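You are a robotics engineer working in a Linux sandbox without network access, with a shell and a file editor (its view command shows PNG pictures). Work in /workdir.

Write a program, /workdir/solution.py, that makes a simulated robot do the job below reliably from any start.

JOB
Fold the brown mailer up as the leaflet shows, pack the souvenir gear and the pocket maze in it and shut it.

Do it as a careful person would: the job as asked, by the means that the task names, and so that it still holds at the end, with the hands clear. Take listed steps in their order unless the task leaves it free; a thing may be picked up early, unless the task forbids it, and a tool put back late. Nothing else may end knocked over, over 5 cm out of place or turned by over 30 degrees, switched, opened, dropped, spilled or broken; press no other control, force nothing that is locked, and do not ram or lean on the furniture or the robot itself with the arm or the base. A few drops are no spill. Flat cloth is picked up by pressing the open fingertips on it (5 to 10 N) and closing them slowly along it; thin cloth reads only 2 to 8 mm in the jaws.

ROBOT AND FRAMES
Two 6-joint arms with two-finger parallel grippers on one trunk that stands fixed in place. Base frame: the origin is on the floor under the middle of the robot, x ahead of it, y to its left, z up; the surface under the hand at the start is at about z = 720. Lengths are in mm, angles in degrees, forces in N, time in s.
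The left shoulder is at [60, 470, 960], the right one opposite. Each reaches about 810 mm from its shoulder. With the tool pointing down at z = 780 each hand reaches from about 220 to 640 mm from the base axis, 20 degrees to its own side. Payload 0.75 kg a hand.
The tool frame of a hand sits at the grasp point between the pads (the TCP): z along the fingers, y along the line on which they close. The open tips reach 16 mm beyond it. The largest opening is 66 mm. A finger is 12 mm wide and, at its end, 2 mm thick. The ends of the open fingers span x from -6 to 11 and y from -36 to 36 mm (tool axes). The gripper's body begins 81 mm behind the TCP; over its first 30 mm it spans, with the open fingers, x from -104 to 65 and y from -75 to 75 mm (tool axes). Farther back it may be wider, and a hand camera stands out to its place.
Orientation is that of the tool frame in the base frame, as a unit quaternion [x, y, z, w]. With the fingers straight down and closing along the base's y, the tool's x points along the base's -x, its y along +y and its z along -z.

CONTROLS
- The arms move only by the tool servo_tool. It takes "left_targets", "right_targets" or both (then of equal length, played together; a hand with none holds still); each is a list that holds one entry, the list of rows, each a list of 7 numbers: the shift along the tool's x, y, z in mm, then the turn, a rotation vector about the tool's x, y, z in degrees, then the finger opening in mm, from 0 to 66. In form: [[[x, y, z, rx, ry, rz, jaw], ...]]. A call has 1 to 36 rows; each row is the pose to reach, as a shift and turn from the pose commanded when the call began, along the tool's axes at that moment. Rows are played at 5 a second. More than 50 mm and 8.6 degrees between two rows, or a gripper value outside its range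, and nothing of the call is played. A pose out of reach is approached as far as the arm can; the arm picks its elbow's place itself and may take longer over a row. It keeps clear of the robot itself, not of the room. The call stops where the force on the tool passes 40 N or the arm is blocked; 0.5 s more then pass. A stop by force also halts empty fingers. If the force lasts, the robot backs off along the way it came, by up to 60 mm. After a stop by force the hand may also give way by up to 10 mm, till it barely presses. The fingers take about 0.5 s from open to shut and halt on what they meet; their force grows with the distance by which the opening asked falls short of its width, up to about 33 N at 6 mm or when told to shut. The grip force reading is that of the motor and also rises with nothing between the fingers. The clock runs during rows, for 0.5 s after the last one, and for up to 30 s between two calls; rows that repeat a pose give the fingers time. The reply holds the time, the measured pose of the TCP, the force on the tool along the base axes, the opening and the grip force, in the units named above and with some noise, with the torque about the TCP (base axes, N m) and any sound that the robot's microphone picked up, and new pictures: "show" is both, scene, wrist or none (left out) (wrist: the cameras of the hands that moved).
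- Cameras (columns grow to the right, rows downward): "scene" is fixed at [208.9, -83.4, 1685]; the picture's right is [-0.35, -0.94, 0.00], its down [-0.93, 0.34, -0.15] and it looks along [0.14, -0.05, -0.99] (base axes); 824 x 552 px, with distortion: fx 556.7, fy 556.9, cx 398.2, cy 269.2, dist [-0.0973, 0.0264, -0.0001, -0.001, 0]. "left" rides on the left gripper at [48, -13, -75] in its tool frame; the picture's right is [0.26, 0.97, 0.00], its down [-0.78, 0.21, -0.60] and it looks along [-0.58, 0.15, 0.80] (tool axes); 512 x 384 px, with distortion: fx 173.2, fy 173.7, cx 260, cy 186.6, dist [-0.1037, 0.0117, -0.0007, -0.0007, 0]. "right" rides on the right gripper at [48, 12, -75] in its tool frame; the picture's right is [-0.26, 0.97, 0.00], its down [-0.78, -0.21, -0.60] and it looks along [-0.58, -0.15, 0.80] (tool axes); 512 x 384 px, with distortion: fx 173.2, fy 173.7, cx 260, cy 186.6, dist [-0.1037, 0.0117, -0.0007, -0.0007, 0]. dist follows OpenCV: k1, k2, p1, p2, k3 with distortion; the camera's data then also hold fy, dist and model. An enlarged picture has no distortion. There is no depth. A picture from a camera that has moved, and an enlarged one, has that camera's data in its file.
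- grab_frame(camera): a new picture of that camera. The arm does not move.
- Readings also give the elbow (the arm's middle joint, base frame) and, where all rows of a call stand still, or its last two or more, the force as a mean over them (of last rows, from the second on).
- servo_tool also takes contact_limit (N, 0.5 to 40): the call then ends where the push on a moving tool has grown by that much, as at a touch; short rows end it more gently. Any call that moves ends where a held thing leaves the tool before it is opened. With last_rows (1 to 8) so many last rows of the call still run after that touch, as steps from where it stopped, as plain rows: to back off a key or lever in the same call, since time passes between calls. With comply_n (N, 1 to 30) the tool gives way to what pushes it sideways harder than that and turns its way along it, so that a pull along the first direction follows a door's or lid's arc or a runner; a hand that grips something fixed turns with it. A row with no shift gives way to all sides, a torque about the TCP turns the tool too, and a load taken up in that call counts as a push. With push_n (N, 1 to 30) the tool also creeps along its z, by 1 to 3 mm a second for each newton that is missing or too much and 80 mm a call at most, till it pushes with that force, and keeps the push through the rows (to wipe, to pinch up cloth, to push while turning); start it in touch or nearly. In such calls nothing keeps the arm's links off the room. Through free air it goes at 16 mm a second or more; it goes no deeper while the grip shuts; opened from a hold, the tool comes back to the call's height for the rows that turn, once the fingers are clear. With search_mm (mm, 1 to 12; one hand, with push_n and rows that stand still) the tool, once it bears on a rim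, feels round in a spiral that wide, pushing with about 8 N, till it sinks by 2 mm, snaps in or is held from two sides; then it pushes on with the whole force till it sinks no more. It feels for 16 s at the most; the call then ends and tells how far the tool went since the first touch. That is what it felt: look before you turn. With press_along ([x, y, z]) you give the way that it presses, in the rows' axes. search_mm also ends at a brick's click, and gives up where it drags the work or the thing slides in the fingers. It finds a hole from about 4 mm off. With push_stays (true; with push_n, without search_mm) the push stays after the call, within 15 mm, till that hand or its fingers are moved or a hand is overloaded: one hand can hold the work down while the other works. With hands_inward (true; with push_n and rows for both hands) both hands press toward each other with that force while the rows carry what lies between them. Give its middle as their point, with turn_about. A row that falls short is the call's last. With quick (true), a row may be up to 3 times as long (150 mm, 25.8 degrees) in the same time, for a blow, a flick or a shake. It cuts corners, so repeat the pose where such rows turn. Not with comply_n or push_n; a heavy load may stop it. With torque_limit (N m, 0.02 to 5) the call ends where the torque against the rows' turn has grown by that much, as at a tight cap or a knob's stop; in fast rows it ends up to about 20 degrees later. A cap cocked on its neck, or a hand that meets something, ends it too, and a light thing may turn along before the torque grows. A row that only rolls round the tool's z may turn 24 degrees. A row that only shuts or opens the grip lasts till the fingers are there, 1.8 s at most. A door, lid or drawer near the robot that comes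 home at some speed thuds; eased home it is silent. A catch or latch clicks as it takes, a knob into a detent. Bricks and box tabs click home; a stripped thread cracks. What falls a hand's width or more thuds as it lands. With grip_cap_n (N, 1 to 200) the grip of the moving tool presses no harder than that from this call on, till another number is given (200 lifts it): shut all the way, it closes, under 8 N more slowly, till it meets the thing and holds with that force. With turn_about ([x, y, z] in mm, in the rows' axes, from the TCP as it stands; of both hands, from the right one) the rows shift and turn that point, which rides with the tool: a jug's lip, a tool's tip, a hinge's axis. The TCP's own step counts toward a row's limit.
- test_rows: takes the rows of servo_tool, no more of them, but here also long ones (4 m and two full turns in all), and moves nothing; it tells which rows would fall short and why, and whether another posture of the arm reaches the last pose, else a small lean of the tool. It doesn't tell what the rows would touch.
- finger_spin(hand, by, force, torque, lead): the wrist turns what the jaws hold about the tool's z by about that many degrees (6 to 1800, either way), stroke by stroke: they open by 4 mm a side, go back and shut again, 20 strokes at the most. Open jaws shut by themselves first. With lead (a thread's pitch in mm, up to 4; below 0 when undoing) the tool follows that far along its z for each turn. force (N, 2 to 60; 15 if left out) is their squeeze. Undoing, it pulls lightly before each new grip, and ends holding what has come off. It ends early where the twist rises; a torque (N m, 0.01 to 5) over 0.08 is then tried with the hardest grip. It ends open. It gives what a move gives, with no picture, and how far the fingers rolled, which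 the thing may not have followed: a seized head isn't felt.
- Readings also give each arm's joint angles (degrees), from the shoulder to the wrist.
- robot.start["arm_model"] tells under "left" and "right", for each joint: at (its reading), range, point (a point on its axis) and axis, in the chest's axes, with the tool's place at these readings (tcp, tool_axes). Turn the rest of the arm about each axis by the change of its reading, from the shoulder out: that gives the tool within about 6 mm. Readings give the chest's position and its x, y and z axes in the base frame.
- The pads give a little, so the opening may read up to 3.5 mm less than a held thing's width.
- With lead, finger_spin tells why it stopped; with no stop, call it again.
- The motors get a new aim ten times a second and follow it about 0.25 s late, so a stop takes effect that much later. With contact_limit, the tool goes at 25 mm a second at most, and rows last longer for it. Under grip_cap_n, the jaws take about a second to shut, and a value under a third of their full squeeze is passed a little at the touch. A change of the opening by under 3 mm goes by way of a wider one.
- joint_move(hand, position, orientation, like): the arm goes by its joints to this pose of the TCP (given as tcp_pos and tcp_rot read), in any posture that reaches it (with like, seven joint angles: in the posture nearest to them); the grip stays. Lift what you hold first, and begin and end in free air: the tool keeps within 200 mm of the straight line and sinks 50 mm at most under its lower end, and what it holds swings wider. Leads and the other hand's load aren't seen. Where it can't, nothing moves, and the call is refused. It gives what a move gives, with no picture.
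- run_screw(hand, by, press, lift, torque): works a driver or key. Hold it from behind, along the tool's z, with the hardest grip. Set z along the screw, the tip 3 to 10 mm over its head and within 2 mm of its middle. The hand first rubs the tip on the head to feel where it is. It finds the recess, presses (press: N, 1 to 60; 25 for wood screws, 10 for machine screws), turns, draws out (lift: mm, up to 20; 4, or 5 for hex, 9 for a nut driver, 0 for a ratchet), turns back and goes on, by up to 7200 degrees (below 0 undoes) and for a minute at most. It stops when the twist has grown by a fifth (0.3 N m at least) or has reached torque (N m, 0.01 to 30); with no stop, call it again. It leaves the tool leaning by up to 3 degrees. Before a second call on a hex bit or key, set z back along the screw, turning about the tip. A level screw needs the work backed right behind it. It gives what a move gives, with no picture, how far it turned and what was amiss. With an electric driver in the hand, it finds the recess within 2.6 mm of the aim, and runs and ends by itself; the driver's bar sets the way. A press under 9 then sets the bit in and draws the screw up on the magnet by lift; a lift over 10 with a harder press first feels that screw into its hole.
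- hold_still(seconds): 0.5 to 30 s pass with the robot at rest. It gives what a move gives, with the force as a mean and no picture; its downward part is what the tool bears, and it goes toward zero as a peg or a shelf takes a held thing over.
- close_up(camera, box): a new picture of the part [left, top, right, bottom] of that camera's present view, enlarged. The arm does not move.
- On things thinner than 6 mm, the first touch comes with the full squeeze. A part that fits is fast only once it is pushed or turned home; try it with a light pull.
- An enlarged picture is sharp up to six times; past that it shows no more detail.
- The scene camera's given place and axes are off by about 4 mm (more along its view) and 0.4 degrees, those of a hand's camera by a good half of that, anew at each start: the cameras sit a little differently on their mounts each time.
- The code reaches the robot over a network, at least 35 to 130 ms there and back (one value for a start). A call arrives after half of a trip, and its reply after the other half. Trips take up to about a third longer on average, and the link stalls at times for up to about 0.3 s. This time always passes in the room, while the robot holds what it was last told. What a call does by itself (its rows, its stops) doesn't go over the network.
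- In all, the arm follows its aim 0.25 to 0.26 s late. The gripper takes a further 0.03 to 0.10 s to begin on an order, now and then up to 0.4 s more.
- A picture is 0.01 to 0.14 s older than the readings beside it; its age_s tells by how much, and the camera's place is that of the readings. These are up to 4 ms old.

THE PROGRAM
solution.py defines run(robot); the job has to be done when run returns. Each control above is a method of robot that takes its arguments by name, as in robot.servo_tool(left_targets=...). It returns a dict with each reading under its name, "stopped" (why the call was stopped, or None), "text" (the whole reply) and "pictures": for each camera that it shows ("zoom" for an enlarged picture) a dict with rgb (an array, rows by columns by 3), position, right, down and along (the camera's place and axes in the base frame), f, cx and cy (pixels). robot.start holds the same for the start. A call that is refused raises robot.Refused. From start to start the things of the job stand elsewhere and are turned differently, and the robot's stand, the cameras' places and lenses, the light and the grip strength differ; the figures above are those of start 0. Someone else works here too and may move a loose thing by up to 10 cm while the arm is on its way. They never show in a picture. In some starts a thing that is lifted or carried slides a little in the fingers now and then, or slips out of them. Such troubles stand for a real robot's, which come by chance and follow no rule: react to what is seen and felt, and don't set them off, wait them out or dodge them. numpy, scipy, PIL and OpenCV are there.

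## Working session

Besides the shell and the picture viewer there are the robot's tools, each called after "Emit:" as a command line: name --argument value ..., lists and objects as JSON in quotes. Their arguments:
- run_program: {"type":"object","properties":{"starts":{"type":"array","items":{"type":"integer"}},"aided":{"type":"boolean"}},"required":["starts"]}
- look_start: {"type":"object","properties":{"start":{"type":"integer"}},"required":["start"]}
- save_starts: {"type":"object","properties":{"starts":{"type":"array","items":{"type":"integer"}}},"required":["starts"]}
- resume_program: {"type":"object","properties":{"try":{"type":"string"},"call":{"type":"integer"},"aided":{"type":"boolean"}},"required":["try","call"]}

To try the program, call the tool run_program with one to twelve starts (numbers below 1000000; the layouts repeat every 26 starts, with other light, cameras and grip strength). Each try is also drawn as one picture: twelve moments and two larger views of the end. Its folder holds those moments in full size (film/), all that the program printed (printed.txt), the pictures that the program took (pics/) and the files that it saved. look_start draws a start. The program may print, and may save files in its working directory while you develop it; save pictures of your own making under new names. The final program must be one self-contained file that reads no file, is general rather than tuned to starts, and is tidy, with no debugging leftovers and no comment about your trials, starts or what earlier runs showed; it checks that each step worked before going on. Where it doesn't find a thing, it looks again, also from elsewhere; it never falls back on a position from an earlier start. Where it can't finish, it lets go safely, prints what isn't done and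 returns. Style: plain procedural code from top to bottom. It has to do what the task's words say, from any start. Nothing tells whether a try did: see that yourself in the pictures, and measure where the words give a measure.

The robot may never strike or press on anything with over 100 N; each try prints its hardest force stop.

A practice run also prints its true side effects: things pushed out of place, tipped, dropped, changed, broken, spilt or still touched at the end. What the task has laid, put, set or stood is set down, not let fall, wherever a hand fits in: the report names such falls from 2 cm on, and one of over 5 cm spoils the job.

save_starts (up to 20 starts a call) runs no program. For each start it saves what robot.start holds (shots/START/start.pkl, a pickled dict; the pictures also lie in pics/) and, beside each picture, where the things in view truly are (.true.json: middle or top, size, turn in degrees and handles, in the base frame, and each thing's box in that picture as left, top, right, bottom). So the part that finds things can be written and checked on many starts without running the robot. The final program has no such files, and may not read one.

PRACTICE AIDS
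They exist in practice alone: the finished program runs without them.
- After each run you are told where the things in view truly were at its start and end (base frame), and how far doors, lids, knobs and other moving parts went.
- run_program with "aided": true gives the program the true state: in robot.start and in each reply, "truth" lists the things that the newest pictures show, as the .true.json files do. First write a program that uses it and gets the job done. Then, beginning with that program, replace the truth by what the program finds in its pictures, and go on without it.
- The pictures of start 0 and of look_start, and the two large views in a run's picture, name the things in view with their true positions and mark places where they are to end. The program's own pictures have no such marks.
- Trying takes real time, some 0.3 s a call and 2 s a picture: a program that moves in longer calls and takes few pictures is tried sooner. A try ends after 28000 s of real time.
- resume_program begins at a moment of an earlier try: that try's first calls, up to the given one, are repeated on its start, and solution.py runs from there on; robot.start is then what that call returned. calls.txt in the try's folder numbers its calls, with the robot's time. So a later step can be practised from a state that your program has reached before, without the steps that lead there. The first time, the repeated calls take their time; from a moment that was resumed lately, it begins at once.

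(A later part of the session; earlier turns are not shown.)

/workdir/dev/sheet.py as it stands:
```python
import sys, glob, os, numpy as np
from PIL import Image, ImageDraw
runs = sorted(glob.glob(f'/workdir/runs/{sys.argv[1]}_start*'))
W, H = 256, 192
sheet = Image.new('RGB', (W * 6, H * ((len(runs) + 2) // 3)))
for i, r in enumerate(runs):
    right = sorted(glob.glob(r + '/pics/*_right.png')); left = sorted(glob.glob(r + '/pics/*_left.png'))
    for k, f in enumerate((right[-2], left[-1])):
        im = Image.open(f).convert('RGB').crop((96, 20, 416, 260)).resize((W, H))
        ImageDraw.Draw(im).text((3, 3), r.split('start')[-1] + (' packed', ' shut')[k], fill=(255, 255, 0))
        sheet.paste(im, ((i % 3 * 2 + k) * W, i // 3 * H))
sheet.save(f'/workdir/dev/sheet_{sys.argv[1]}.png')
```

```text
truly, parts that move: brown mailer left back ear turns from 90 (shut) to 0 (open) degrees: 0 at the start, -16.5 to 138 on the way, 89.5 at the end; brown mailer left outer wall turns from 90 (shut) to 0 (open) degrees: -0 at the start, -0.2 to 90.6 on the way, 89.6 at the end; brown mailer left wall top turns from 90 (shut) to 0 (open) degrees: 0 at the start, -1.3 to 94.4 on the way, 83.2 at the end; brown mailer left inner wall turns from 90 (shut) to 0 (open) degrees: 0 at the start, -0.1 to 108.5 on the way, 96.1 at the end; brown mailer left lid wing turns from 90 (shut) to 0 (open) degrees: 0 at the start, 0 to 161.8 on the way, 94.9 at the end; brown mailer back wall turns from 90 (shut) to 0 (open) degrees: -0 at the start, -0.2 to 143.2 on the way, 91.3 at the end; brown mailer left front ear turns from 90 (shut) to 0 (open) degrees: -0 at the start, -19.6 to 143.4 on the way, 89.5 at the end; brown mailer right inner wall turns from 90 (shut) to 0 (open) degrees: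 0 at the start, 0 to 109.1 on the way, 96.4 at the end
Done.

start 139: the program ran to its end; ended at 1328 s after 634 calls; force stops 0; side effects: none; picture: runs/084_start139/film.png
truly, at the start (base frame, mm): brown mailer middle [362.0, 40.0, 721.0], turned -124.0 degrees; souvenir gear middle [364.0, -175.0, 728.0], turned -82.0 degrees; brown mailer inside top [365.0, 38.0, 723.0], turned -124.0 degrees; pocket maze middle [524.0, -169.0, 730.0], turned 47.0 degrees; brown mailer right lid wing middle [441.0, -133.0, 721.0], turned to 0.0 degrees (shut 90.0, open 0.0); brown mailer front wall middle [295.0, 86.0, 721.0], turned to 0.0 degrees (shut 90.0, open 0.0); brown mailer right back ear middle [368.0, -95.0, 721.0], turned to 0.0 degrees (shut 90.0, open 0.0); brown mailer left front ear middle [356.0, 174.0, 721.0], turned to -0.0 degrees (shut 90.0, open 0.0); brown mailer left outer wall middle [429.0, 137.0, 722.0], turned to -0.0 degrees (shut 90.0, open 0.0); brown mailer right inner wall middle [259.0, -112.0, 722.0], turned to -0.0 degrees (shut 90.0, open 0.0); brown mailer left wall top middle [447.0, 164.0, 722.0], turned to -0.0 degrees (shut 90.0, open 0.0); brown mailer right wall top middle [277.0, -85.0, 722.0], turned to -0.0 degrees (shut 90.0, open 0.0); brown mailer left inner wall middle [465.0, 191.0, 722.0], turned to -0.0 degrees (shut 90.0, open 0.0); brown mailer right outer wall middle [296.0, -58.0, 722.0], turned to 0.0 degrees (shut 90.0, open 0.0); brown mailer right front ear middle [235.0, -4.0, 721.0], turned to 0.0 degrees (shut 90.0, open 0.0); brown mailer back wall middle [430.0, -7.0, 722.0], turned to 0.0 degrees (shut 90.0, open 0.0)
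truly, at the end (base frame, mm): brown mailer left wall top middle [329.0, 124.0, 781.0], turned to 82.4 degrees (shut 90.0, open 0.0); brown mailer left outer wall middle [329.0, 128.0, 751.0], turned to 89.6 degrees (shut 90.0, open 0.0); brown mailer left inner wall middle [329.0, 120.0, 752.0], turned to 96.9 degrees (shut 90.0, open 0.0); brown mailer left lid wing middle [330.0, 114.0, 757.0], turned to 94.6 degrees (shut 90.0, open 0.0); brown mailer right wall top middle [339.0, -46.0, 781.0], turned to 83.0 degrees (shut 90.0, open 0.0); brown mailer lid middle [334.0, 39.0, 778.0], turned to 91.3 degrees (shut 90.0, open 0.0); brown mailer right outer wall middle [339.0, -49.0, 751.0], turned to 89.6 degrees (shut 90.0, open 0.0); brown mailer right inner wall middle [339.0, -42.0, 752.0], turned to 96.3 degrees (shut 90.0, open 0.0); brown mailer tuck flap middle [284.0, 36.0, 750.0], turned to 88.3 degrees (shut 90.0, open 0.0); brown mailer front wall middle [281.0, 36.0, 751.0], turned to 89.0 degrees (shut 90.0, open 0.0); brown mailer back wall middle [386.0, 42.0, 751.0], turned to 91.3 degrees (shut 90.0, open 0.0)
truly, parts that move: brown mailer right lid wing turns from 90 (shut) to 0 (open) degrees: 0 at the start, -2 to 159.5 on the way, 93.7 at the end; brown mailer front wall turns from 90 (shut) to 0 (open) degrees: 0 at the start, 0 to 142.1 on the way, 89 at the end; brown mailer right back ear turns from 90 (shut) to 0 (open) degrees: 0 at the start, -19.4 to 136.9 on the way, 89.5 at the end; brown mailer left front ear turns from 90 (shut) to 0 (open) degrees: -0 at the start, -15.4 to 140.5 on the way, 89.5 at the end; brown mailer left outer wall turns from 90 (shut) to 0 (open) degrees: -0 at the start, -0.3 to 90.5 on the way, 89.6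 at the end; brown mailer right inner wall turns from 90 (shut) to 0 (open) degrees: -0 at the start, -0 to 108.8 on the way, 96.3 at the end; brown mailer left wall top turns from 90 (shut) to 0 (open) degrees: -0 at the start, -0 to 93.6 on the way, 82.4 at the end; brown mailer right wall top turns from 90 (shut) to 0 (open) degrees: -0 at the start, -0 to 89.9 on the way, 83 at the end
Done.

start 140: the program ran to its end; ended at 1236 s after 605 calls; force stops 0; side effects: none; picture: runs/084_start140/film.png
truly, at the start (base frame, mm): brown mailer middle [402.0, 178.0, 722.0], turned -55.0 degrees; souvenir gear middle [487.0, -99.0, 728.0], turned -43.0 degrees; brown mailer inside top [406.0, 180.0, 723.0], turned -55.0 degrees; pocket maze middle [591.0, -236.0, 728.0], turned 134.0 degrees; brown mailer left outer wall middle [334.0, 274.0, 722.0], turned to -0.0 degrees (shut 90.0, open 0.0); brown mailer left front ear middle [274.0, 219.0, 722.0], turned to -0.0 degrees (shut 90.0, open 0.0); brown mailer front wall middle [336.0, 131.0, 722.0], turned to -0.0 degrees (shut 90.0, open 0.0); brown mailer left wall top middle [315.0, 301.0, 722.0], turned to -0.0 degrees (shut 90.0, open 0.0); brown mailer left back ear middle [405.0, 313.0, 722.0], turned to -0.0 degrees (shut 90.0, open 0.0); brown mailer back wall middle [469.0, 226.0, 722.0], turned to -0.0 degrees (shut 90.0, open 0.0); brown mailer left inner wall middle [296.0, 327.0, 722.0], turned to -0.0 degrees (shut 90.0, open 0.0); brown mailer right outer wall middle [471.0, 82.0, 722.0], turned to -0.0 degrees (shut 90.0, open 0.0); brown mailer right front ear middle [399.0, 43.0, 722.0], turned to -0.0 degrees (shut 90.0, open 0.0); brown mailer left lid wing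 middle [478.0, 353.0, 722.0], turned to -0.0 degrees (shut 90.0, open 0.0); brown mailer lid middle [535.0, 272.0, 722.0], turned to 0.0 degrees (shut 90.0, open 0.0); brown mailer right back ear middle [531.0, 137.0, 722.0], turned to -0.0 degrees (shut 90.0, open 0.0)
truly, at the end (base frame, mm): brown mailer left wall top middle [338.0, 122.0, 781.0], turned to 82.1 degrees (shut 90.0, open 0.0); brown mailer left outer wall middle [338.0, 125.0, 751.0], turned to 89.6 degrees (shut 90.0, open 0.0); brown mailer left inner wall middle [338.0, 118.0, 752.0], turned to 97.1 degrees (shut 90.0, open 0.0); brown mailer left lid wing middle [339.0, 113.0, 757.0], turned to 92.6 degrees (shut 90.0, open 0.0); purple lead middle [343.0, 505.0, 723.0]; purple plug middle [450.0, 468.0, 728.0], turned -90.0 degrees; brown mailer right wall top middle [339.0, -49.0, 781.0], turned to 82.2 degrees (shut 90.0, open 0.0); brown mailer lid middle [338.0, 37.0, 778.0], turned to 91.3 degrees (shut 90.0, open 0.0); brown mailer right outer wall middle [339.0, -52.0, 751.0], turned to 89.6 degrees (shut 90.0, open 0.0); brown mailer right inner wall middle [338.0, -45.0, 752.0], turned to 97.0 degrees (shut 90.0, open 0.0); brown mailer front wall middle [285.0, 36.0, 751.0], turned to 89.0 degrees (shut 90.0, open 0.0); brown mailer tuck flap middle [288.0, 36.0, 750.0], turned to 88.3 degrees (shut 90.0, open 0.0); brown mailer back wall middle [390.0, 37.0, 751.0], turned to 91.3 degrees (shut 90.0, open 0.0); purple plug middle [450.0, 542.0, 728.0], turned -90.0 degrees; blue plug middle [450.0, 603.0, 728.0], turned -90.0 degrees
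truly, parts that move: brown mailer left outer wall turns from 90 (shut) to 0 (open) degrees: -0 at the start, -0.3 to 90.5 on the way, 89.6 at the end; brown mailer left front ear turns from 90 (shut) to 0 (open) degrees: -0 at the start, -13.5 to 138.8 on the way, 89.5 at the end; brown mailer front wall turns from 90 (shut) to 0 (open) degrees: -0 at the start, -0 to 141.3 on the way, 89 at the end; brown mailer left wall top turns from 90 (shut) to 0 (open) degrees: -0 at the start, -2.5 to 91.8 on the way, 82.1 at the end; brown mailer left back ear turns from 90 (shut) to 0 (open) degrees: -0 at the start, -16.1 to 136.1 on the way, 89.5 at the end; brown mailer back wall turns from 90 (shut) to 0 (open) degrees: -0 at the start, -0.1 to 142.9 on the way, 91.3 at the end; brown mailer left inner wall turns from 90 (shut) to 0 (open) degrees: -0 at the start, -0.1 to 108.9 on the way, 97.1 at the end; brown mailer right outer wall turns from 90 (shut) to 0 (open) degrees: -0 at the start, -0.2 to 90.5 on the way, 89.6 at the end
Done.

start 141: the program ran to its end; ended at 1200 s after 592 calls; force stops 0; side effects: none; picture: runs/084_start141/film.png
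truly, at the start (base frame, mm): brown mailer middle [365.0, 141.0, 721.0], turned -97.0 degrees; souvenir gear middle [373.0, -141.0, 728.0], turned 166.0 degrees; brown mailer inside top [369.0, 141.0, 723.0], turned -97.0 degrees; pocket maze middle [608.0, -125.0, 728.0], turned -67.0 degrees; brown mailer left outer wall middle [379.0, 258.0, 721.0], turned to -0.0 degrees (shut 90.0, open 0.0); brown mailer left wall top middle [383.0, 291.0, 721.0], turned to 0.0 degrees (shut 90.0, open 0.0); brown mailer left front ear middle [298.0, 258.0, 721.0], turned to -0.0 degrees (shut 90.0, open 0.0); brown mailer left back ear middle [458.0, 239.0, 721.0], turned to 0.0 degrees (shut 90.0, open 0.0); brown mailer front wall middle [284.0, 151.0, 721.0], turned to 0.0 degrees (shut 90.0, open 0.0); brown mailer back wall middle [447.0, 131.0, 721.0], turned to -0.0 degrees (shut 90.0, open 0.0); brown mailer left inner wall middle [387.0, 323.0, 721.0], turned to 0.0 degrees (shut 90.0, open 0.0); brown mailer left lid wing middle [538.0, 219.0, 721.0], turned to 0.0 degrees (shut 90.0, open 0.0); brown mailer lid middle [526.0, 121.0, 721.0], turned to -0.0 degrees (shut 90.0, open 0.0); brown mailer right outer wall middle [351.0, 24.0, 721.0], turned to -0.0 degrees (shut 90.0, open 0.0); brown mailer right front ear middle [272.0, 44.0, 721.0], turned to -0.0 degrees (shut 90.0, open 0.0); brown mailer right back ear middle [432.0, 24.0, 721.0], turned to 0.0 degrees (shut 90.0, open 0.0)
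truly, at the end (base frame, mm): brown mailer left wall top middle [339.0, 121.0, 781.0], turned to 83.8 degrees (shut 90.0, open 0.0); brown mailer left outer wall middle [339.0, 124.0, 751.0], turned to 89.6 degrees (shut 90.0, open 0.0); brown mailer left inner wall middle [339.0, 117.0, 752.0], turned to 95.4 degrees (shut 90.0, open 0.0); brown mailer left lid wing middle [341.0, 111.0, 757.0], turned to 94.0 degrees (shut 90.0, open 0.0); brown mailer right wall top middle [350.0, -49.0, 781.0], turned to 83.6 degrees (shut 90.0, open 0.0); brown mailer lid middle [345.0, 36.0, 778.0], turned to 91.3 degrees (shut 90.0, open 0.0); brown mailer right outer wall middle [351.0, -52.0, 751.0], turned to 89.6 degrees (shut 90.0, open 0.0); brown mailer right inner wall middle [350.0, -45.0, 752.0], turned to 95.7 degrees (shut 90.0, open 0.0); brown mailer front wall middle [292.0, 32.0, 751.0], turned to 89.0 degrees (shut 90.0, open 0.0); brown mailer tuck flap middle [295.0, 33.0, 750.0], turned to 88.2 degrees (shut 90.0, open 0.0); brown mailer back wall middle [396.0, 39.0, 751.0], turned to 91.3 degrees (shut 90.0, open 0.0); purple plug middle [450.0, 568.0, 728.0], turned -90.0 degrees; purple lead middle [343.0, 605.0, 723.0]; purple plug middle [450.0, 642.0, 728.0], turned -90.0 degrees
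truly, parts that move: brown mailer left outer wall turns from 90 (shut) to 0 (open) degrees: -0 at the start, -0.2 to 90.6 on the way, 89.6 at the end; brown mailer left wall top turns from 90 (shut) to 0 (open) degrees: 0 at the start, 0 to 93.4 on the way, 83.8 at the end; brown mailer left front ear turns from 90 (shut) to 0 (open) degrees: -0 at the start, -17.6 to 140.4 on the way, 89.4 at the end; brown mailer left back ear turns from 90 (shut) to 0 (open) degrees: 0 at the start, -16.4 to 139.8 on the way, 89.5 at the end; brown mailer front wall turns from 90 (shut) to 0 (open) degrees: 0 at the start, 0 to 142.8 on the way, 89 at the end; brown mailer back wall turns from 90 (shut) to 0 (open) degrees: -0 at the start, -0.1 to 143 on the way, 91.3 at the end; brown mailer left inner wall turns from 90 (shut) to 0 (open) degrees: 0 at the start, 0 to 109.4 on the way, 95.4 at the end; brown mailer left lid wing turns from 90 (shut) to 0 (open) degrees: 0 at the start, 0 to 159.9 on the way, 94 at the end
Done.

start 142: the program ran to its end; ended at 1224 s after 590 calls; force stops 0; side effects: none; picture: runs/084_start142/film.png
truly, at the start (base frame, mm): brown mailer middle [352.0, -5.0, 721.0], turned -56.0 degrees; souvenir gear middle [374.0, -241.0, 728.0], turned 115.0 degrees; brown mailer inside top [355.0, -3.0, 723.0], turned -56.0 degrees; pocket maze middle [529.0, -222.0, 728.0], turned -76.0 degrees; brown mailer back wall middle [420.0, 41.0, 721.0], turned to -0.0 degrees (shut 90.0, open 0.0); brown mailer left outer wall middle [286.0, 92.0, 721.0], turned to -0.0 degrees (shut 90.0, open 0.0); brown mailer left back ear middle [358.0, 129.0, 721.0], turned to 0.0 degrees (shut 90.0, open 0.0); brown mailer front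 wall middle [284.0, -51.0, 721.0], turned to 0.0 degrees (shut 90.0, open 0.0); brown mailer left wall top middle [267.0, 120.0, 721.0], turned to 0.0 degrees (shut 90.0, open 0.0); brown mailer left front ear middle [225.0, 39.0, 721.0], turned to -0.0 degrees (shut 90.0, open 0.0); brown mailer right front ear middle [345.0, -140.0, 721.0], turned to -0.0 degrees (shut 90.0, open 0.0); brown mailer lid middle [486.0, 85.0, 721.0], turned to -0.0 degrees (shut 90.0, open 0.0); brown mailer left inner wall middle [249.0, 146.0, 721.0], turned to 0.0 degrees (shut 90.0, open 0.0); brown mailer left lid wing middle [432.0, 167.0, 721.0], turned to 0.0 degrees (shut 90.0, open 0.0); brown mailer right back ear middle [479.0, -50.0, 721.0], turned to 0.0 degrees (shut 90.0, open 0.0); brown mailer right outer wall middle [418.0, -103.0, 721.0], turned to -0.0 degrees (shut 90.0, open 0.0)
truly, at the end (base frame, mm): brown mailer left wall top middle [338.0, 132.0, 781.0], turned to 82.9 degrees (shut 90.0, open 0.0); brown mailer left outer wall middle [338.0, 135.0, 751.0], turned to 89.6 degrees (shut 90.0, open 0.0); brown mailer left inner wall middle [339.0, 128.0, 752.0], turned to 96.4 degrees (shut 90.0, open 0.0); brown mailer left lid wing middle [340.0, 122.0, 757.0], turned to 93.5 degrees (shut 90.0, open 0.0); purple lead middle [343.0, 505.0, 723.0]; purple plug middle [450.0, 468.0, 728.0], turned -90.0 degrees; brown mailer lid middle [345.0, 47.0, 778.0], turned to 91.3 degrees (shut 90.0, open 0.0); brown mailer right wall top middle [351.0, -38.0, 781.0], turned to 82.6 degrees (shut 90.0, open 0.0); brown mailer right outer wall middle [351.0, -42.0, 751.0], turned to 89.6 degrees (shut 90.0, open 0.0); brown mailer tuck flap middle [295.0, 43.0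, 750.0], turned to 88.3 degrees (shut 90.0, open 0.0); brown mailer front wall middle [292.0, 43.0, 751.0], turned to 89.0 degrees (shut 90.0, open 0.0); brown mailer back wall middle [396.0, 51.0, 751.0], turned to 91.3 degrees (shut 90.0, open 0.0); brown mailer right inner wall middle [350.0, -34.0, 752.0], turned to 96.7 degrees (shut 90.0, open 0.0); purple plug middle [450.0, 542.0, 728.0], turned -90.0 degrees; blue plug middle [450.0, 603.0, 728.0], turned -90.0 degrees
truly, parts that move: brown mailer back wall turns from 90 (shut) to 0 (open) degrees: -0 at the start, -0.1 to 142.9 on the way, 91.3 at the end; brown mailer left outer wall turns from 90 (shut) to 0 (open) degrees: -0 at the start, -0.2 to 90.5 on the way, 89.6 at the end; brown mailer left back ear turns from 90 (shut) to 0 (open) degrees: 0 at the start, -15.7 to 136.9 on the way, 89.5 at the end; brown mailer front wall turns from 90 (shut) to 0 (open) degrees: 0 at the start, 0 to 143.3 on the way, 89 at the end; brown mailer left wall top turns from 90 (shut) to 0 (open) degrees: 0 at the start, 0 to 94.4 on the way, 82.9 at the end; brown mailer left front ear turns from 90 (shut) to 0 (open) degrees: -0 at the start, -19.1 to 140.2 on the way, 89.5 at the end; brown mailer right front ear turns from 90 (shut) to 0 (open) degrees: -0 at the start, -19.1 to 141.2 on the way, 89.5 at the end; brown mailer lid turns from 90 (shut) to 0 (open) degrees: -0 at the start, -2.5 to 91.3 on the way, 91.3 at the end
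Done.

start 143: the program ran to its end; ended at 1234 s after 616 calls; force stops 0; side effects: none; picture: runs/084_start143/film.png
truly, at the start (base frame, mm): brown mailer middle [369.0, 113.0, 722.0], turned -69.0 degrees; souvenir gear middle [355.0, -179.0, 728.0], turned 82.0 degrees; brown mailer inside top [373.0, 115.0, 723.0], turned -69.0 degrees; pocket maze middle [478.0, -153.0, 728.0], turned -95.0 degrees; brown mailer left outer wall middle [327.0, 223.0, 722.0], turned to -0.0 degrees (shut 90.0, open 0.0); brown mailer left front ear middle [255.0, 185.0, 722.0], turned to -0.0 degrees (shut 90.0, open 0.0); brown mailer front wall middle [293.0, 84.0, 722.0], turned to -0.0 degrees (shut 90.0, open 0.0); brown mailer left wall top middle [315.0, 254.0, 722.0], turned to -0.0 degrees (shut 90.0, open 0.0); brown mailer left back ear middle [406.0, 243.0, 722.0], turned to -0.0 degrees (shut 90.0, open 0.0); brown mailer left inner wall middle [303.0, 284.0, 722.0], turned to -0.0 degrees (shut 90.0, open 0.0); brown mailer right front ear middle [332.0, -17.0, 722.0], turned to -0.0 degrees (shut 90.0, open 0.0); brown mailer back wall middle [446.0, 143.0, 722.0], turned to -0.0 degrees (shut 90.0, open 0.0); brown mailer right inner wall middle [435.0, -58.0, 722.0], turned to -0.0 degrees (shut 90.0, open 0.0); brown mailer right wall top middle [423.0, -28.0, 722.0], turned to -0.0 degrees (shut 90.0, open 0.0); brown mailer right outer wall middle [411.0, 3.0, 722.0], turned to -0.0 degrees (shut 90.0, open 0.0); brown mailer left lid wing middle [486.0, 263.0, 722.0], turned to -0.0 degrees (shut 90.0, open 0.0)
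truly, at the end (base frame, mm): brown mailer left wall top middle [342.0, 130.0, 781.0], turned to 81.8 degrees (shut 90.0, open 0.0); brown mailer left outer wall middle [341.0, 133.0, 751.0], turned to 89.6 degrees (shut 90.0, open 0.0); brown mailer left inner wall middle [342.0, 126.0, 752.0], turned to 97.4 degrees (shut 90.0, open 0.0); brown mailer left lid wing middle [343.0, 121.0, 757.0], turned to 93.1 degrees (shut 90.0, open 0.0); brown mailer right wall top middle [352.0, -40.0, 781.0], turned to 83.1 degrees (shut 90.0, open 0.0); brown mailer lid middle [347.0, 45.0, 778.0], turned to 91.3 degrees (shut 90.0, open 0.0); purple plug middle [400.0, 518.0, 728.0], turned -90.0 degrees; brown mailer right outer wall middle [352.0, -43.0, 751.0], turned to 89.6 degrees (shut 90.0, open 0.0); brown mailer front wall middle [294.0, 42.0, 751.0], turned to 89.0 degrees (shut 90.0, open 0.0); brown mailer tuck flap middle [297.0, 42.0, 750.0], turned to 88.3 degrees (shut 90.0, open 0.0); brown mailer right inner wall middle [352.0, -36.0, 752.0], turned to 96.1 degrees (shut 90.0, open 0.0); brown mailer back wall middle [399.0, 48.0, 751.0], turned to 91.3 degrees (shut 90.0, open 0.0)
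truly, parts that move: brown mailer left outer wall turns from 90 (shut) to 0 (open) degrees: -0 at the start, -0.3 to 90.5 on the way, 89.6 at the end; brown mailer left front ear turns from 90 (shut) to 0 (open) degrees: -0 at the start, -12.2 to 139.6 on the way, 89.5 at the end; brown mailer front wall turns from 90 (shut) to 0 (open) degrees: -0 at the start, -0 to 140.7 on the way, 89 at the end; brown mailer left wall top turns from 90 (shut) to 0 (open) degrees: -0 at the start, -0.7 to 92.4 on the way, 81.8 at the end; brown mailer left back ear turns from 90 (shut) to 0 (open) degrees: -0 at the start, -16.1 to 138.1 on the way, 89.5 at the end; brown mailer left inner wall turns from 90 (shut) to 0 (open) degrees: -0 at the start, -0 to 108.3 on the way, 97.4 at the end; brown mailer right front ear turns from 90 (shut) to 0 (open) degrees: -0 at the start, -12.2 to 144.1 on the way, 89.5 at the end; brown mailer back wall turns from 90 (shut) to 0 (open) degrees: -0 at the start, -0.1 to 142.9 on the way, 91.3 at the end
Done.

start 144: the program ran to its end; ended at 1227 s after 574 calls; force stops 0; side effects: none; picture: runs/084_start144/film.png
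truly, at the start (base frame, mm): brown mailer middle [366.0, 133.0, 721.0], turned -96.0 degrees; souvenir gear middle [350.0, -147.0, 728.0], turned 4.0 degrees; brown mailer inside top [370.0, 132.0, 723.0], turned -96.0 degrees; pocket maze middle [614.0, -109.0, 728.0], turned -152.0 degrees; brown mailer left outer wall middle [378.0, 250.0, 721.0], turned to -0.0 degrees (shut 90.0, open 0.0); brown mailer back wall middle [448.0, 124.0, 721.0], turned to -0.0 degrees (shut 90.0, open 0.0); brown mailer left back ear middle [457.0, 232.0, 721.0], turned to 0.0 degrees (shut 90.0, open 0.0); brown mailer front wall middle [285.0, 141.0, 721.0], turned to 0.0 degrees (shut 90.0, open 0.0); brown mailer left wall top middle [381.0, 283.0, 721.0], turned to 0.0 degrees (shut 90.0, open 0.0); brown mailer left front ear middle [297.0, 248.0, 721.0], turned to -0.0 degrees (shut 90.0, open 0.0); brown mailer left inner wall middle [384.0, 315.0, 721.0], turned to 0.0 degrees (shut 90.0, open 0.0); brown mailer lid middle [528.0, 116.0, 721.0], turned to -0.0 degrees (shut 90.0, open 0.0); brown mailer left lid wing middle [538.0, 214.0, 721.0], turned to 0.0 degrees (shut 90.0, open 0.0); brown mailer right outer wall middle [354.0, 15.0, 721.0], turned to -0.0 degrees (shut 90.0, open 0.0); brown mailer right back ear middle [436.0, 17.0, 721.0], turned to 0.0 degrees (shut 90.0, open 0.0); brown mailer right front ear middle [275.0, 33.0, 721.0], turned to -0.0 degrees (shut 90.0, open 0.0)
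truly, at the end (base frame, mm): brown mailer left wall top middle [334.0, 129.0, 781.0], turned to 84.1 degrees (shut 90.0, open 0.0); brown mailer left outer wall middle [334.0, 133.0, 751.0], turned to 89.6 degrees (shut 90.0, open 0.0); brown mailer left inner wall middle [334.0, 125.0, 752.0], turned to 95.2 degrees (shut 90.0, open 0.0); brown mailer left lid wing middle [335.0, 120.0, 757.0], turned to 94.1 degrees (shut 90.0, open 0.0); brown mailer lid middle [339.0, 44.0, 778.0], turned to 91.3 degrees (shut 90.0, open 0.0); brown mailer right wall top middle [343.0, -41.0, 781.0], turned to 83.7 degrees (shut 90.0, open 0.0); brown mailer right outer wall middle [344.0, -44.0, 751.0], turned to 89.6 degrees (shut 90.0, open 0.0); brown mailer back wall middle [390.0, 47.0, 751.0], turned to 91.3 degrees (shut 90.0, open 0.0); brown mailer right inner wall middle [343.0, -37.0, 752.0], turned to 95.5 degrees (shut 90.0, open 0.0); brown mailer tuck flap middle [289.0, 41.0, 750.0], turned to 88.3 degrees (shut 90.0, open 0.0); brown mailer front wall middle [286.0, 41.0, 751.0], turned to 89.0 degrees (shut 90.0, open 0.0); purple plug middle [450.0, 568.0, 728.0], turned -90.0 degrees; purple lead middle [343.0, 605.0, 723.0]; purple plug middle [450.0, 642.0, 728.0], turned -90.0 degrees
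truly, parts that move: brown mailer left outer wall turns from 90 (shut) to 0 (open) degrees: -0 at the start, -0.2 to 90.5 on the way, 89.6 at the end; brown mailer back wall turns from 90 (shut) to 0 (open) degrees: -0 at the start, -0.1 to 142.5 on the way, 91.3 at the end; brown mailer left back ear turns from 90 (shut) to 0 (open) degrees: 0 at the start, -15.1 to 140.5 on the way, 89.5 at the end; brown mailer front wall turns from 90 (shut) to 0 (open) degrees: 0 at the start, 0 to 142.2 on the way, 89 at the end; brown mailer left wall top turns from 90 (shut) to 0 (open) degrees: 0 at the start, 0 to 93.6 on the way, 84.1 at the end; brown mailer left front ear turns from 90 (shut) to 0 (open) degrees: -0 at the start, -15.7 to 138 on the way, 89.4 at the end; brown mailer left inner wall turns from 90 (shut) to 0 (open) degrees: 0 at the start, 0 to 108.4 on the way, 95.2 at the end; brown mailer lid turns from 90 (shut) to 0 (open) degrees: -0 at the start, -3.5 to 91.4 on the way, 91.3 at the end
Done.

start 145: the program ran to its end; ended at 1240 s after 615 calls; force stops 0; side effects: none; picture: runs/084_start145/film.png
truly, at the start (base frame, mm): brown mailer middle [349.0, 135.0, 721.0], turned -60.0 degrees; souvenir gear middle [347.0, -194.0, 728.0], turned 86.0 degrees; brown mailer inside top [352.0, 137.0, 723.0], turned -60.0 degrees; pocket maze middle [560.0, -167.0, 728.0], turned 8.0 degrees; brown mailer back wall middle [420.0, 176.0, 721.0], turned to -0.0 degrees (shut 90.0, open 0.0); brown mailer left back ear middle [365.0, 269.0, 721.0], turned to 0.0 degrees (shut 90.0, open 0.0); brown mailer lid middle [490.0, 216.0, 721.0], turned to -0.0 degrees (shut 90.0, open 0.0); brown mailer right back ear middle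 [472.0, 81.0, 721.0], turned to 0.0 degrees (shut 90.0, open 0.0); brown mailer left outer wall middle [290.0, 237.0, 721.0], turned to -0.0 degrees (shut 90.0, open 0.0); brown mailer front wall middle [278.0, 94.0, 721.0], turned to 0.0 degrees (shut 90.0, open 0.0); brown mailer right inner wall middle [440.0, -24.0, 721.0], turned to 0.0 degrees (shut 90.0, open 0.0); brown mailer right outer wall middle [408.0, 32.0, 721.0], turned to -0.0 degrees (shut 90.0, open 0.0); brown mailer left lid wing middle [441.0, 301.0, 721.0], turned to 0.0 degrees (shut 90.0, open 0.0); brown mailer left wall top middle [274.0, 266.0, 721.0], turned to 0.0 degrees (shut 90.0, open 0.0); brown mailer right lid wing middle [539.0, 130.0, 721.0], turned to 0.0 degrees (shut 90.0, open 0.0); brown mailer right front ear middle [333.0, 1.0, 721.0], turned to -0.0 degrees (shut 90.0, open 0.0)
truly, at the end (base frame, mm): brown mailer left wall top middle [339.0, 129.0, 781.0], turned to 83.2 degrees (shut 90.0, open 0.0); brown mailer left outer wall middle [338.0, 133.0, 751.0], turned to 89.6 degrees (shut 90.0, open 0.0); brown mailer left inner wall middle [339.0, 126.0, 752.0], turned to 96.1 degrees (shut 90.0, open 0.0); brown mailer left lid wing middle [340.0, 120.0, 757.0], turned to 93.2 degrees (shut 90.0, open 0.0); brown mailer lid middle [343.0, 44.0, 778.0], turned to 91.3 degrees (shut 90.0, open 0.0); brown mailer right wall top middle [347.0, -41.0, 781.0], turned to 83.6 degrees (shut 90.0, open 0.0); purple plug middle [400.0, 518.0, 728.0], turned -90.0 degrees; brown mailer right outer wall middle [347.0, -44.0, 751.0], turned to 89.6 degrees (shut 90.0, open 0.0); brown mailer front wall middle [290.0, 42.0, 751.0], turned to 89.0 degrees (shut 90.0, open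 0.0); brown mailer tuck flap middle [293.0, 42.0, 750.0], turned to 88.3 degrees (shut 90.0, open 0.0); brown mailer right inner wall middle [347.0, -37.0, 752.0], turned to 95.6 degrees (shut 90.0, open 0.0); brown mailer back wall middle [395.0, 47.0, 751.0], turned to 91.3 degrees (shut 90.0, open 0.0); brown mailer right lid wing middle [348.0, -31.0, 757.0], turned to 94.4 degrees (shut 90.0, open 0.0); purple lead middle [293.0, 555.0, 723.0]
truly, parts that move: brown mailer back wall turns from 90 (shut) to 0 (open) degrees: -0 at the start, -0.1 to 143.1 on the way, 91.3 at the end; brown mailer left back ear turns from 90 (shut) to 0 (open) degrees: 0 at the start, -16.2 to 137.1 on the way, 89.5 at the end; brown mailer lid turns from 90 (shut) to 0 (open) degrees: -0 at the start, -2.9 to 91.3 on the way, 91.3 at the end; brown mailer right back ear turns from 90 (shut) to 0 (open) degrees: 0 at the start, -19.2 to 139.1 on the way, 89.5 at the end; brown mailer left outer wall turns from 90 (shut) to 0 (open) degrees: -0 at the start, -0.2 to 90.5 on the way, 89.6 at the end; brown mailer front wall turns from 90 (shut) to 0 (open) degrees: 0 at the start, 0 to 142.3 on the way, 89 at the end; brown mailer right inner wall turns from 90 (shut) to 0 (open) degrees: 0 at the start, 0 to 107.6 on the way, 95.6 at the end; brown mailer right outer wall turns from 90 (shut) to 0 (open) degrees: -0 at the start, -0.2 to 90.5 on the way, 89.6 at the end
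Done.

start 146: the program ran to its end; ended at 1202 s after 583 calls; force stops 0; side effects: none; picture: runs/084_start146/film.png
truly, at the start (base frame, mm): brown mailer middle [320.0, 151.0, 721.0], turned -67.0 degrees; souvenir gear middle [257.0, -81.0, 728.0], turned 141.0 degrees; brown mailer inside top [323.0, 153.0, 723.0], turned -67.0 degrees; pocket maze middle [543.0, -23.0, 728.0], turned -137.0 degrees; brown mailer left lid wing middle [430.0, 306.0, 721.0], turned to 0.0 degrees (shut 90.0, open 0.0); brown mailer left back ear middle [351.0, 282.0, 721.0], turned to 0.0 degrees (shut 90.0, open 0.0); brown mailer lid middle [469.0, 216.0, 721.0], turned to -0.0 degrees (shut 90.0, open 0.0); brown mailer back wall middle [395.0, 184.0, 721.0], turned to -0.0 degrees (shut 90.0, open 0.0); brown mailer left outer wall middle [273.0, 259.0, 721.0], turned to -0.0 degrees (shut 90.0, open 0.0); brown mailer left wall top middle [260.0, 289.0, 721.0], turned to 0.0 degrees (shut 90.0, open 0.0); brown mailer left inner wall middle [247.0, 319.0, 721.0], turned to 0.0 degrees (shut 90.0, open 0.0); brown mailer tuck flap middle [539.0, 246.0, 721.0], turned to -0.0 degrees (shut 90.0, open 0.0); brown mailer right lid wing middle [508.0, 125.0, 721.0], turned to 0.0 degrees (shut 90.0, open 0.0); brown mailer left front ear middle [203.0, 218.0, 721.0], turned to -0.0 degrees (shut 90.0, open 0.0); brown mailer right back ear middle [437.0, 84.0, 721.0], turned to 0.0 degrees (shut 90.0, open 0.0); brown mailer front wall middle [245.0, 118.0, 721.0], turned to 0.0 degrees (shut 90.0, open 0.0)
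truly, at the end (base frame, mm): brown mailer left wall top middle [332.0, 124.0, 781.0], turned to 82.2 degrees (shut 90.0, open 0.0); brown mailer left outer wall middle [332.0, 128.0, 751.0], turned to 89.6 degrees (shut 90.0, open 0.0); brown mailer left inner wall middle [333.0, 121.0, 752.0], turned to 97.0 degrees (shut 90.0, open 0.0); brown mailer left lid wing middle [334.0, 114.0, 757.0], turned to 94.8 degrees (shut 90.0, open 0.0); brown mailer lid middle [338.0, 39.0, 778.0], turned to 91.3 degrees (shut 90.0, open 0.0); brown mailer right wall top middle [343.0, -46.0, 781.0], turned to 83.1 degrees (shut 90.0, open 0.0); brown mailer right outer wall middle [343.0, -49.0, 751.0], turned to 89.6 degrees (shut 90.0, open 0.0); brown mailer tuck flap middle [288.0, 36.0, 750.0], turned to 88.3 degrees (shut 90.0, open 0.0); brown mailer front wall middle [285.0, 36.0, 751.0], turned to 89.0 degrees (shut 90.0, open 0.0); brown mailer right inner wall middle [343.0, -42.0, 752.0], turned to 96.2 degrees (shut 90.0, open 0.0); brown mailer back wall middle [390.0, 43.0, 751.0], turned to 91.3 degrees (shut 90.0, open 0.0)
truly, parts that move: brown mailer left lid wing turns from 90 (shut) to 0 (open) degrees: 0 at the start, 0 to 160.7 on the way, 94.8 at the end; brown mailer left back ear turns from 90 (shut) to 0 (open) degrees: 0 at the start, -16.8 to 137.4 on the way, 89.5 at the end; brown mailer lid turns from 90 (shut) to 0 (open) degrees: -0 at the start, -2.9 to 91.3 on the way, 91.3 at the end; brown mailer back wall turns from 90 (shut) to 0 (open) degrees: -0 at the start, -0.1 to 143.2 on the way, 91.3 at the end; brown mailer left outer wall turns from 90 (shut) to 0 (open) degrees: -0 at the start, -0.2 to 90.6 on the way, 89.6 at the end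; brown mailer left wall top turns from 90 (shut) to 0 (open) degrees: 0 at the start, 0 to 90.7 on the way, 82.2 at the end; brown mailer left inner wall turns from 90 (shut) to 0 (open) degrees: 0 at the start, -0.1 to 107.9 on the way, 97 at the end; brown mailer tuck flap turns from 90 (shut) to 0 (open) degrees: -0 at the start, -0 to 121.2 on the way, 88.3 at the end
Done.

start 147: the program ran to its end; ended at 1322 s after 646 calls; force stops 1, the hardest at 40 N; side effects: none; picture: runs/084_start147/film.png
truly, at the start (base frame, mm): brown mailer middle [264.0, 71.0, 721.0], turned -110.0 degrees; souvenir gear middle [220.0, -204.0, 728.0], turned -53.0 degrees; brown mailer inside top [268.0, 70.0, 723.0], turned -110.0 degrees; pocket maze middle [354.0, -204.0, 728.0], turned -16.0 degrees; brown mailer back wall middle [341.0, 43.0, 721.0], turned to -0.0 degrees (shut 90.0, open 0.0); brown mailer left back ear middle [377.0, 145.0, 721.0], turned to 0.0 degrees (shut 90.0, open 0.0); brown mailer left outer wall middle [304.0, 182.0, 721.0], turned to -0.0 degrees (shut 90.0, open 0.0); brown mailer lid middle [417.0, 16.0, 721.0], turned to -0.0 degrees (shut 90.0, open 0.0); brown mailer left lid wing middle [451.0, 108.0, 721.0], turned to 0.0 degrees (shut 90.0, open 0.0); brown mailer left wall top middle [316.0, 213.0, 721.0], turned to 0.0 degrees (shut 90.0, open 0.0); brown mailer right back ear middle [303.0, -58.0, 721.0], turned to 0.0 degrees (shut 90.0, open 0.0); brown mailer left inner wall middle [327.0, 243.0, 721.0], turned to 0.0 degrees (shut 90.0, open 0.0); brown mailer front wall middle [187.0, 99.0, 721.0], turned to 0.0 degrees (shut 90.0, open 0.0); brown mailer left front ear middle [225.0, 200.0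, 721.0], turned to -0.0 degrees (shut 90.0, open 0.0); brown mailer right lid wing middle [383.0, -77.0, 721.0], turned to 0.0 degrees (shut 90.0, open 0.0); brown mailer right outer wall middle [224.0, -40.0, 721.0], turned to -0.0 degrees (shut 90.0, open 0.0)
truly, at the end (base frame, mm): brown mailer left wall top middle [333.0, 118.0, 781.0], turned to 82.6 degrees (shut 90.0, open 0.0); brown mailer left outer wall middle [333.0, 122.0, 751.0], turned to 89.6 degrees (shut 90.0, open 0.0); brown mailer left inner wall middle [333.0, 115.0, 752.0], turned to 96.7 degrees (shut 90.0, open 0.0); brown mailer left lid wing middle [334.0, 109.0, 757.0], turned to 93.6 degrees (shut 90.0, open 0.0); purple plug middle [350.0, 468.0, 728.0], turned -90.0 degrees; brown mailer right wall top middle [339.0, -52.0, 781.0], turned to 82.7 degrees (shut 90.0, open 0.0); purple lead middle [243.0, 505.0, 723.0]; brown mailer lid middle [336.0, 33.0, 778.0], turned to 91.3 degrees (shut 90.0, open 0.0); brown mailer right outer wall middle [339.0, -55.0, 751.0], turned to 89.6 degrees (shut 90.0, open 0.0); brown mailer right inner wall middle [339.0, -48.0, 752.0], turned to 96.5 degrees (shut 90.0, open 0.0); purple plug middle [350.0, 542.0, 728.0], turned -90.0 degrees; brown mailer front wall middle [283.0, 31.0, 751.0], turned to 89.0 degrees (shut 90.0, open 0.0); brown mailer tuck flap middle [286.0, 32.0, 750.0], turned to 88.2 degrees (shut 90.0, open 0.0); brown mailer back wall middle [388.0, 35.0, 751.0], turned to 91.3 degrees (shut 90.0, open 0.0); mailer leaflet middle [705.0, 115.0, 853.0], turned -91.0 degrees
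truly, parts that move: brown mailer back wall turns from 90 (shut) to 0 (open) degrees: -0 at the start, -0.1 to 143.1 on the way, 91.3 at the end; brown mailer left back ear turns from 90 (shut) to 0 (open) degrees: 0 at the start, -16.3 to 138.7 on the way, 89.5 at the end; brown mailer left outer wall turns from 90 (shut) to 0 (open) degrees: -0 at the start, -0.2 to 90.5 on the way, 89.6 at the end; brown mailer lid turns from 90 (shut) to 0 (open) degrees: -0 at the start, -3.9 to 91.4 on the way, 91.3 at the end; brown mailer left lid wing turns from 90 (shut) to 0 (open) degrees: 0 at the start, 0 to 159.3 on the way, 93.6 at the end; brown mailer left wall top turns from 90 (shut) to 0 (open) degrees: 0 at the start, 0 to 91.2 on the way, 82.6 at the end; brown mailer right back ear turns from 90 (shut) to 0 (open) degrees: 0 at the start, -19.2 to 138.1 on the way, 89.5 at the end; brown mailer left inner wall turns from 90 (shut) to 0 (open) degrees: 0 at the start, 0 to 108.6 on the way, 96.7 at the end
The step broke off: stopped in row 5 (right hand): the force on the tool passed its limit at 40 N (the readings are from after the stop); the commanded pose is now the measured one
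Done.
```

```bash
cd /workdir && python dev/sheet.py 084 && cat runs/084_start147/printed.txt | tail -5; grep -n -i "stopped\|force on the tool passed" runs/084_start147/calls.txt | head; head -c 1500 runs/084_start147/calls.txt
```

```text
The step broke off: stopped in row 5 (right hand): the force on the tool passed its limit at 40 N (the readings are from after the stop); the commanded pose is now the measured one
Done.
1 1.9 s joint_move
2 3.6 s joint_move
3 6.9 s servo_tool
4 7.0 s grab_frame
5 11.2 s servo_tool
6 11.2 s grab_frame
7 14.8 s servo_tool
8 14.9 s grab_frame
9 20.0 s servo_tool
10 20.1 s grab_frame
11 24.1 s servo_tool
12 24.2 s grab_frame
13 27.5 s servo_tool
14 27.6 s grab_frame
15 30.8 s servo_tool
16 34.0 s servo_tool
17 34.0 s grab_frame
18 37.8 s servo_tool
19 37.9 s grab_frame
20 40.8 s servo_tool
21 40.9 s grab_frame
22 46.7 s servo_tool
23 46.7 s grab_frame
24 50.1 s servo_tool
25 50.1 s grab_frame
26 53.3 s servo_tool
27 53.4 s grab_frame
28 56.9 s servo_tool
29 58.4 s servo_tool
30 59.2 s joint_move
31 60.4 s servo_tool
32 61.2 s joint_move
33 61.3 s grab_frame
34 61.4 s grab_frame
35 64.9 s servo_tool
36 65.0 s grab_frame
37 66.3 s servo_tool
38 66.4 s grab_frame
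39 68.0 s servo_tool
40 69.7 s servo_tool
41 71.5 s servo_tool
42 72.9 s servo_tool
43 75.7 s servo_tool
44 77.1 s servo_tool
45 79.7 s servo_tool
46 81.3 s servo_tool
47 81.4 s grab_frame
48 84.5 s servo_tool
49 85.3 s joint_move
50 91.9 s servo_tool
51 92.0 s grab_frame
52 98.5 s servo_tool
53 99.3 s joint_move
54 101.5 s servo_tool
55 102.9 s servo_tool
56 104.1 s servo_tool
57 104.8 s servo_tool
58 107.7 s servo_tool
59 108.8 s servo_tool
60 110.0 s servo_tool
61 110.8 s servo_tool
62 112.8 s servo_tool
63 113.6 s servo_tool
64 114.4 s servo_tool
65 115.2 s servo_tool
66 116.9 s servo_tool
67 117.7 s servo_tool
68 119.7 s servo_tool
69 122.9 s servo_tool
70 123.7 s joint_move
71 127.7 s servo_tool
72 1
```

View /workdir/dev/sheet_084.png

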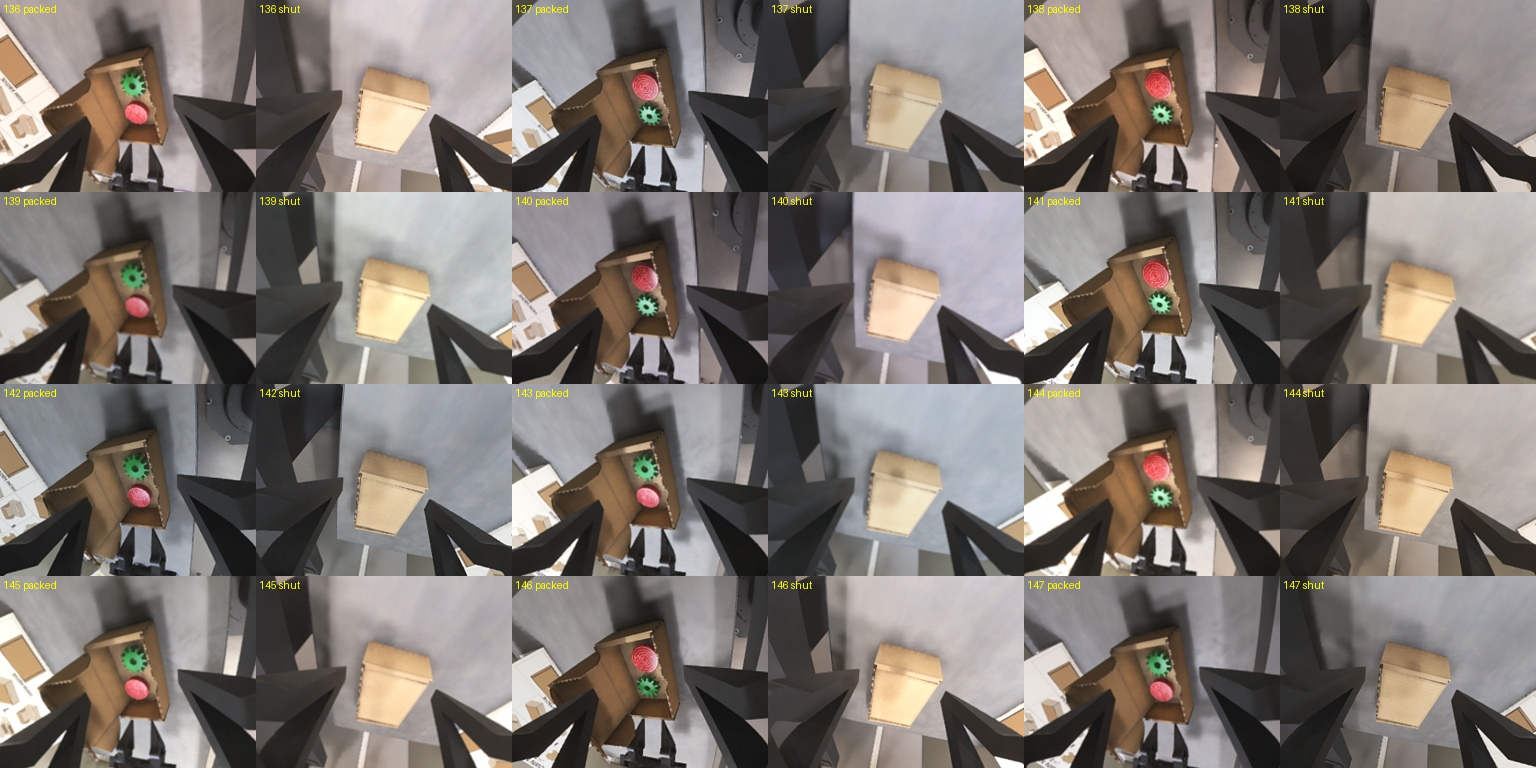

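```bash
cd /workdir && ls runs/084_start147 runs/084_start147/film; ls runs/084_start147/pics | grep png | tr '\n' ' ' | head -c 3000; echo; ls runs/084_start146/pics | grep png | tr '\n' ' ' | head -c 3000; echo; grep -v "servo_tool$\|grab_frame$\|joint_move$" runs/084_start147/calls.txt | head; sed -n 1785,1842p solution.py
```

```text
runs/084_start147:
calls.txt
film
film.png
pics
printed.txt
solution.py

runs/084_start147/film:
00_0s.png
01_53s.png
02_81s.png
03_143s.png
04_204s.png
05_318s.png
06_440s.png
07_641s.png
08_755s.png
09_933s.png
10_1090s.png
11_1322s.png
000_left.png 000_right.png 000_scene.png 005_left.png 007_left.png 010_left.png 013_left.png 015_left.png 018_left.png 022_right.png 024_right.png 027_right.png 030_right.png 032_right.png 035_right.png 042_scene.png 043_scene.png 045_right.png 047_right.png 059_right.png 064_left.png 090_left.png 095_right.png 097_right.png 109_right.png 112_right.png 125_right.png 131_left.png 147_left.png 151_left.png 168_left.png 171_left.png 191_left.png 211_left.png 232_left.png 237_right.png 261_right.png 265_right.png 282_right.png 287_left.png 304_left.png 307_left.png 322_left.png 330_left.png 345_left.png 365_left.png 367_left.png 389_left.png 391_right.png 412_right.png 417_right.png 424_left.png 434_left.png 442_left.png 449_right.png 459_right.png 461_right.png 485_right.png 493_right.png 502_right.png 509_left.png 527_left.png 535_left.png 545_right.png 547_right.png 562_right.png 564_right.png 566_right.png 578_right.png 581_right.png 595_right.png 597_right.png 599_left.png 605_right.png 617_right.png 634_right.png 638_right.png 644_left.png 661_left.png 663_left.png 670_left.png 672_left.png 691_left.png 700_left.png 
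000_left.png 000_right.png 000_scene.png 005_left.png 007_left.png 010_left.png 012_left.png 015_left.png 017_left.png 021_right.png 024_right.png 026_right.png 029_right.png 031_right.png 034_right.png 041_scene.png 042_scene.png 044_right.png 047_right.png 059_right.png 062_right.png 076_right.png 081_left.png 106_left.png 110_left.png 130_left.png 133_left.png 152_left.png 156_left.png 176_left.png 197_left.png 202_right.png 219_right.png 224_left.png 241_left.png 244_left.png 259_left.png 267_left.png 281_left.png 301_left.png 303_left.png 325_left.png 327_right.png 349_right.png 353_right.png 361_left.png 371_left.png 379_left.png 386_right.png 396_right.png 398_right.png 423_right.png 431_right.png 439_right.png 447_left.png 464_left.png 473_left.png 483_right.png 485_right.png 497_right.png 499_right.png 501_right.png 513_right.png 515_right.png 530_right.png 532_right.png 534_left.png 540_right.png 552_right.png 569_right.png 573_right.png 579_left.png 596_left.png 598_left.png 605_left.png 607_left.png 626_left.png 635_left.png 
294 507.7 s hold_still
312 570.1 s hold_still
330 613.2 s hold_still
336 634.3 s hold_still
352 678.9 s hold_still
358 699.8 s hold_still
380 747.2 s hold_still
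404 798.1 s hold_still
414 820.6 s hold_still
422 845.0 s hold_still
# ---------------------------------------------------------------- the job

def fold_walls():
    step(lay_out, lambda: lies_at("left", FLAT_PLACE), "the blank could not be laid out", 7)
    step(lambda: park([S["box"]]), lambda: all(parked(name) for name in ITEMS), "the gear and the maze could not be set aside")
    step(pry_wing, lambda: stands("left", "left wing", 14, 8), "the wing could not be lifted")
    step(lift_back, lambda: stands("left", "back", 50, 30, {"left wing": 3}), "the back wall could not be lifted")
    step(centre, lambda: lies_at("left", WORK_PLACE), "the mailer could not be moved")
    for h in HANDS[::-1]:
        step(lambda: pry_side(h), lambda: stands(h, f"{h} inner", 13, 7), f"the {h} side could not be lifted")
    step(pry_front, lambda: stands("left", "front", 13, 8), "the front wall could not be lifted")
    step(raise_front, lambda: stands("left", "front", 83, 72, {"back": 3}), "the front wall does not stand")
    step(raise_back, lambda: stands("left", "back", 86, 70, {"front": 8}), "the back wall does not stand")
    for h in HANDS:
        step(lambda: fold_ears(h), lambda: ears_in(h), f"the {h} ears are not folded")
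    for h in HANDS:
        step(lambda: raise_side(h), lambda: stands(h, f"{h} outer", 42, 25, {"back": 4}), f"the {h} outer wall could not be raised")
    for h in HANDS[::-1]:
        step(lambda: close_side(h), lambda: side_closed(h) and S["clicks"] >= 2, f"the {h} wall's tabs are not in their slots")


def pack_things():
    step(slide_box, lambda: lies_at("right", PACK_PLACE), "the box could not be moved")
    for name in sorted(ITEMS, key=lambda name: np.linalg.norm(S["items"][name] - PARKING[1])):
        step(lambda: pack(name), lambda: lies_inside(name), f"the {name} is not in the box", 6)


def shut():
    step(fold_tuck, lambda: fold("tuck") > 50 or stands("right", "tuck", 69, 50, {"back": 3}), "the tuck flap is not folded")
    for again in range(3):
        if again:
            step(open_lid, lid_open, "the lid could not be opened for a new attempt")
        for h in HANDS[::-1]:
            if fold(f"{h} wing") < 70:
                step(lambda: fold_wing(h), lambda: wing_square(h), f"the {h} wing is not folded")
        step(crease_lid, lambda: stands("left", "lid", 27, 8, {"back": 5}), "the lid could not be bent")
        if fold("left wing") > 70:
            attempt(lambda: tuck_in(44 + 2 * again))
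            if lid_angle() > 66:
                step(press_lid, lambda: lid_angle() >= 81, "the lid does not stay down")
                return
    raise Failed("the lid does not stay shut")


def run(robot):
    begin(robot)
    steps = [("fold the mailer", fold_walls), ("pack the gear and the maze", pack_things), ("shut the mailer", shut)]
    try:
        get_bearings()
        for name in ITEMS:
            find_item(name)
        while steps:
            steps[0][1]()
            steps.pop(0)
        print("Done.")
    except (Failed, robot.Refused) as failure:
        print(f"Stopped: {failure}. Not done:", "; ".join(what for what, _ in steps))
    clear_hands()
```

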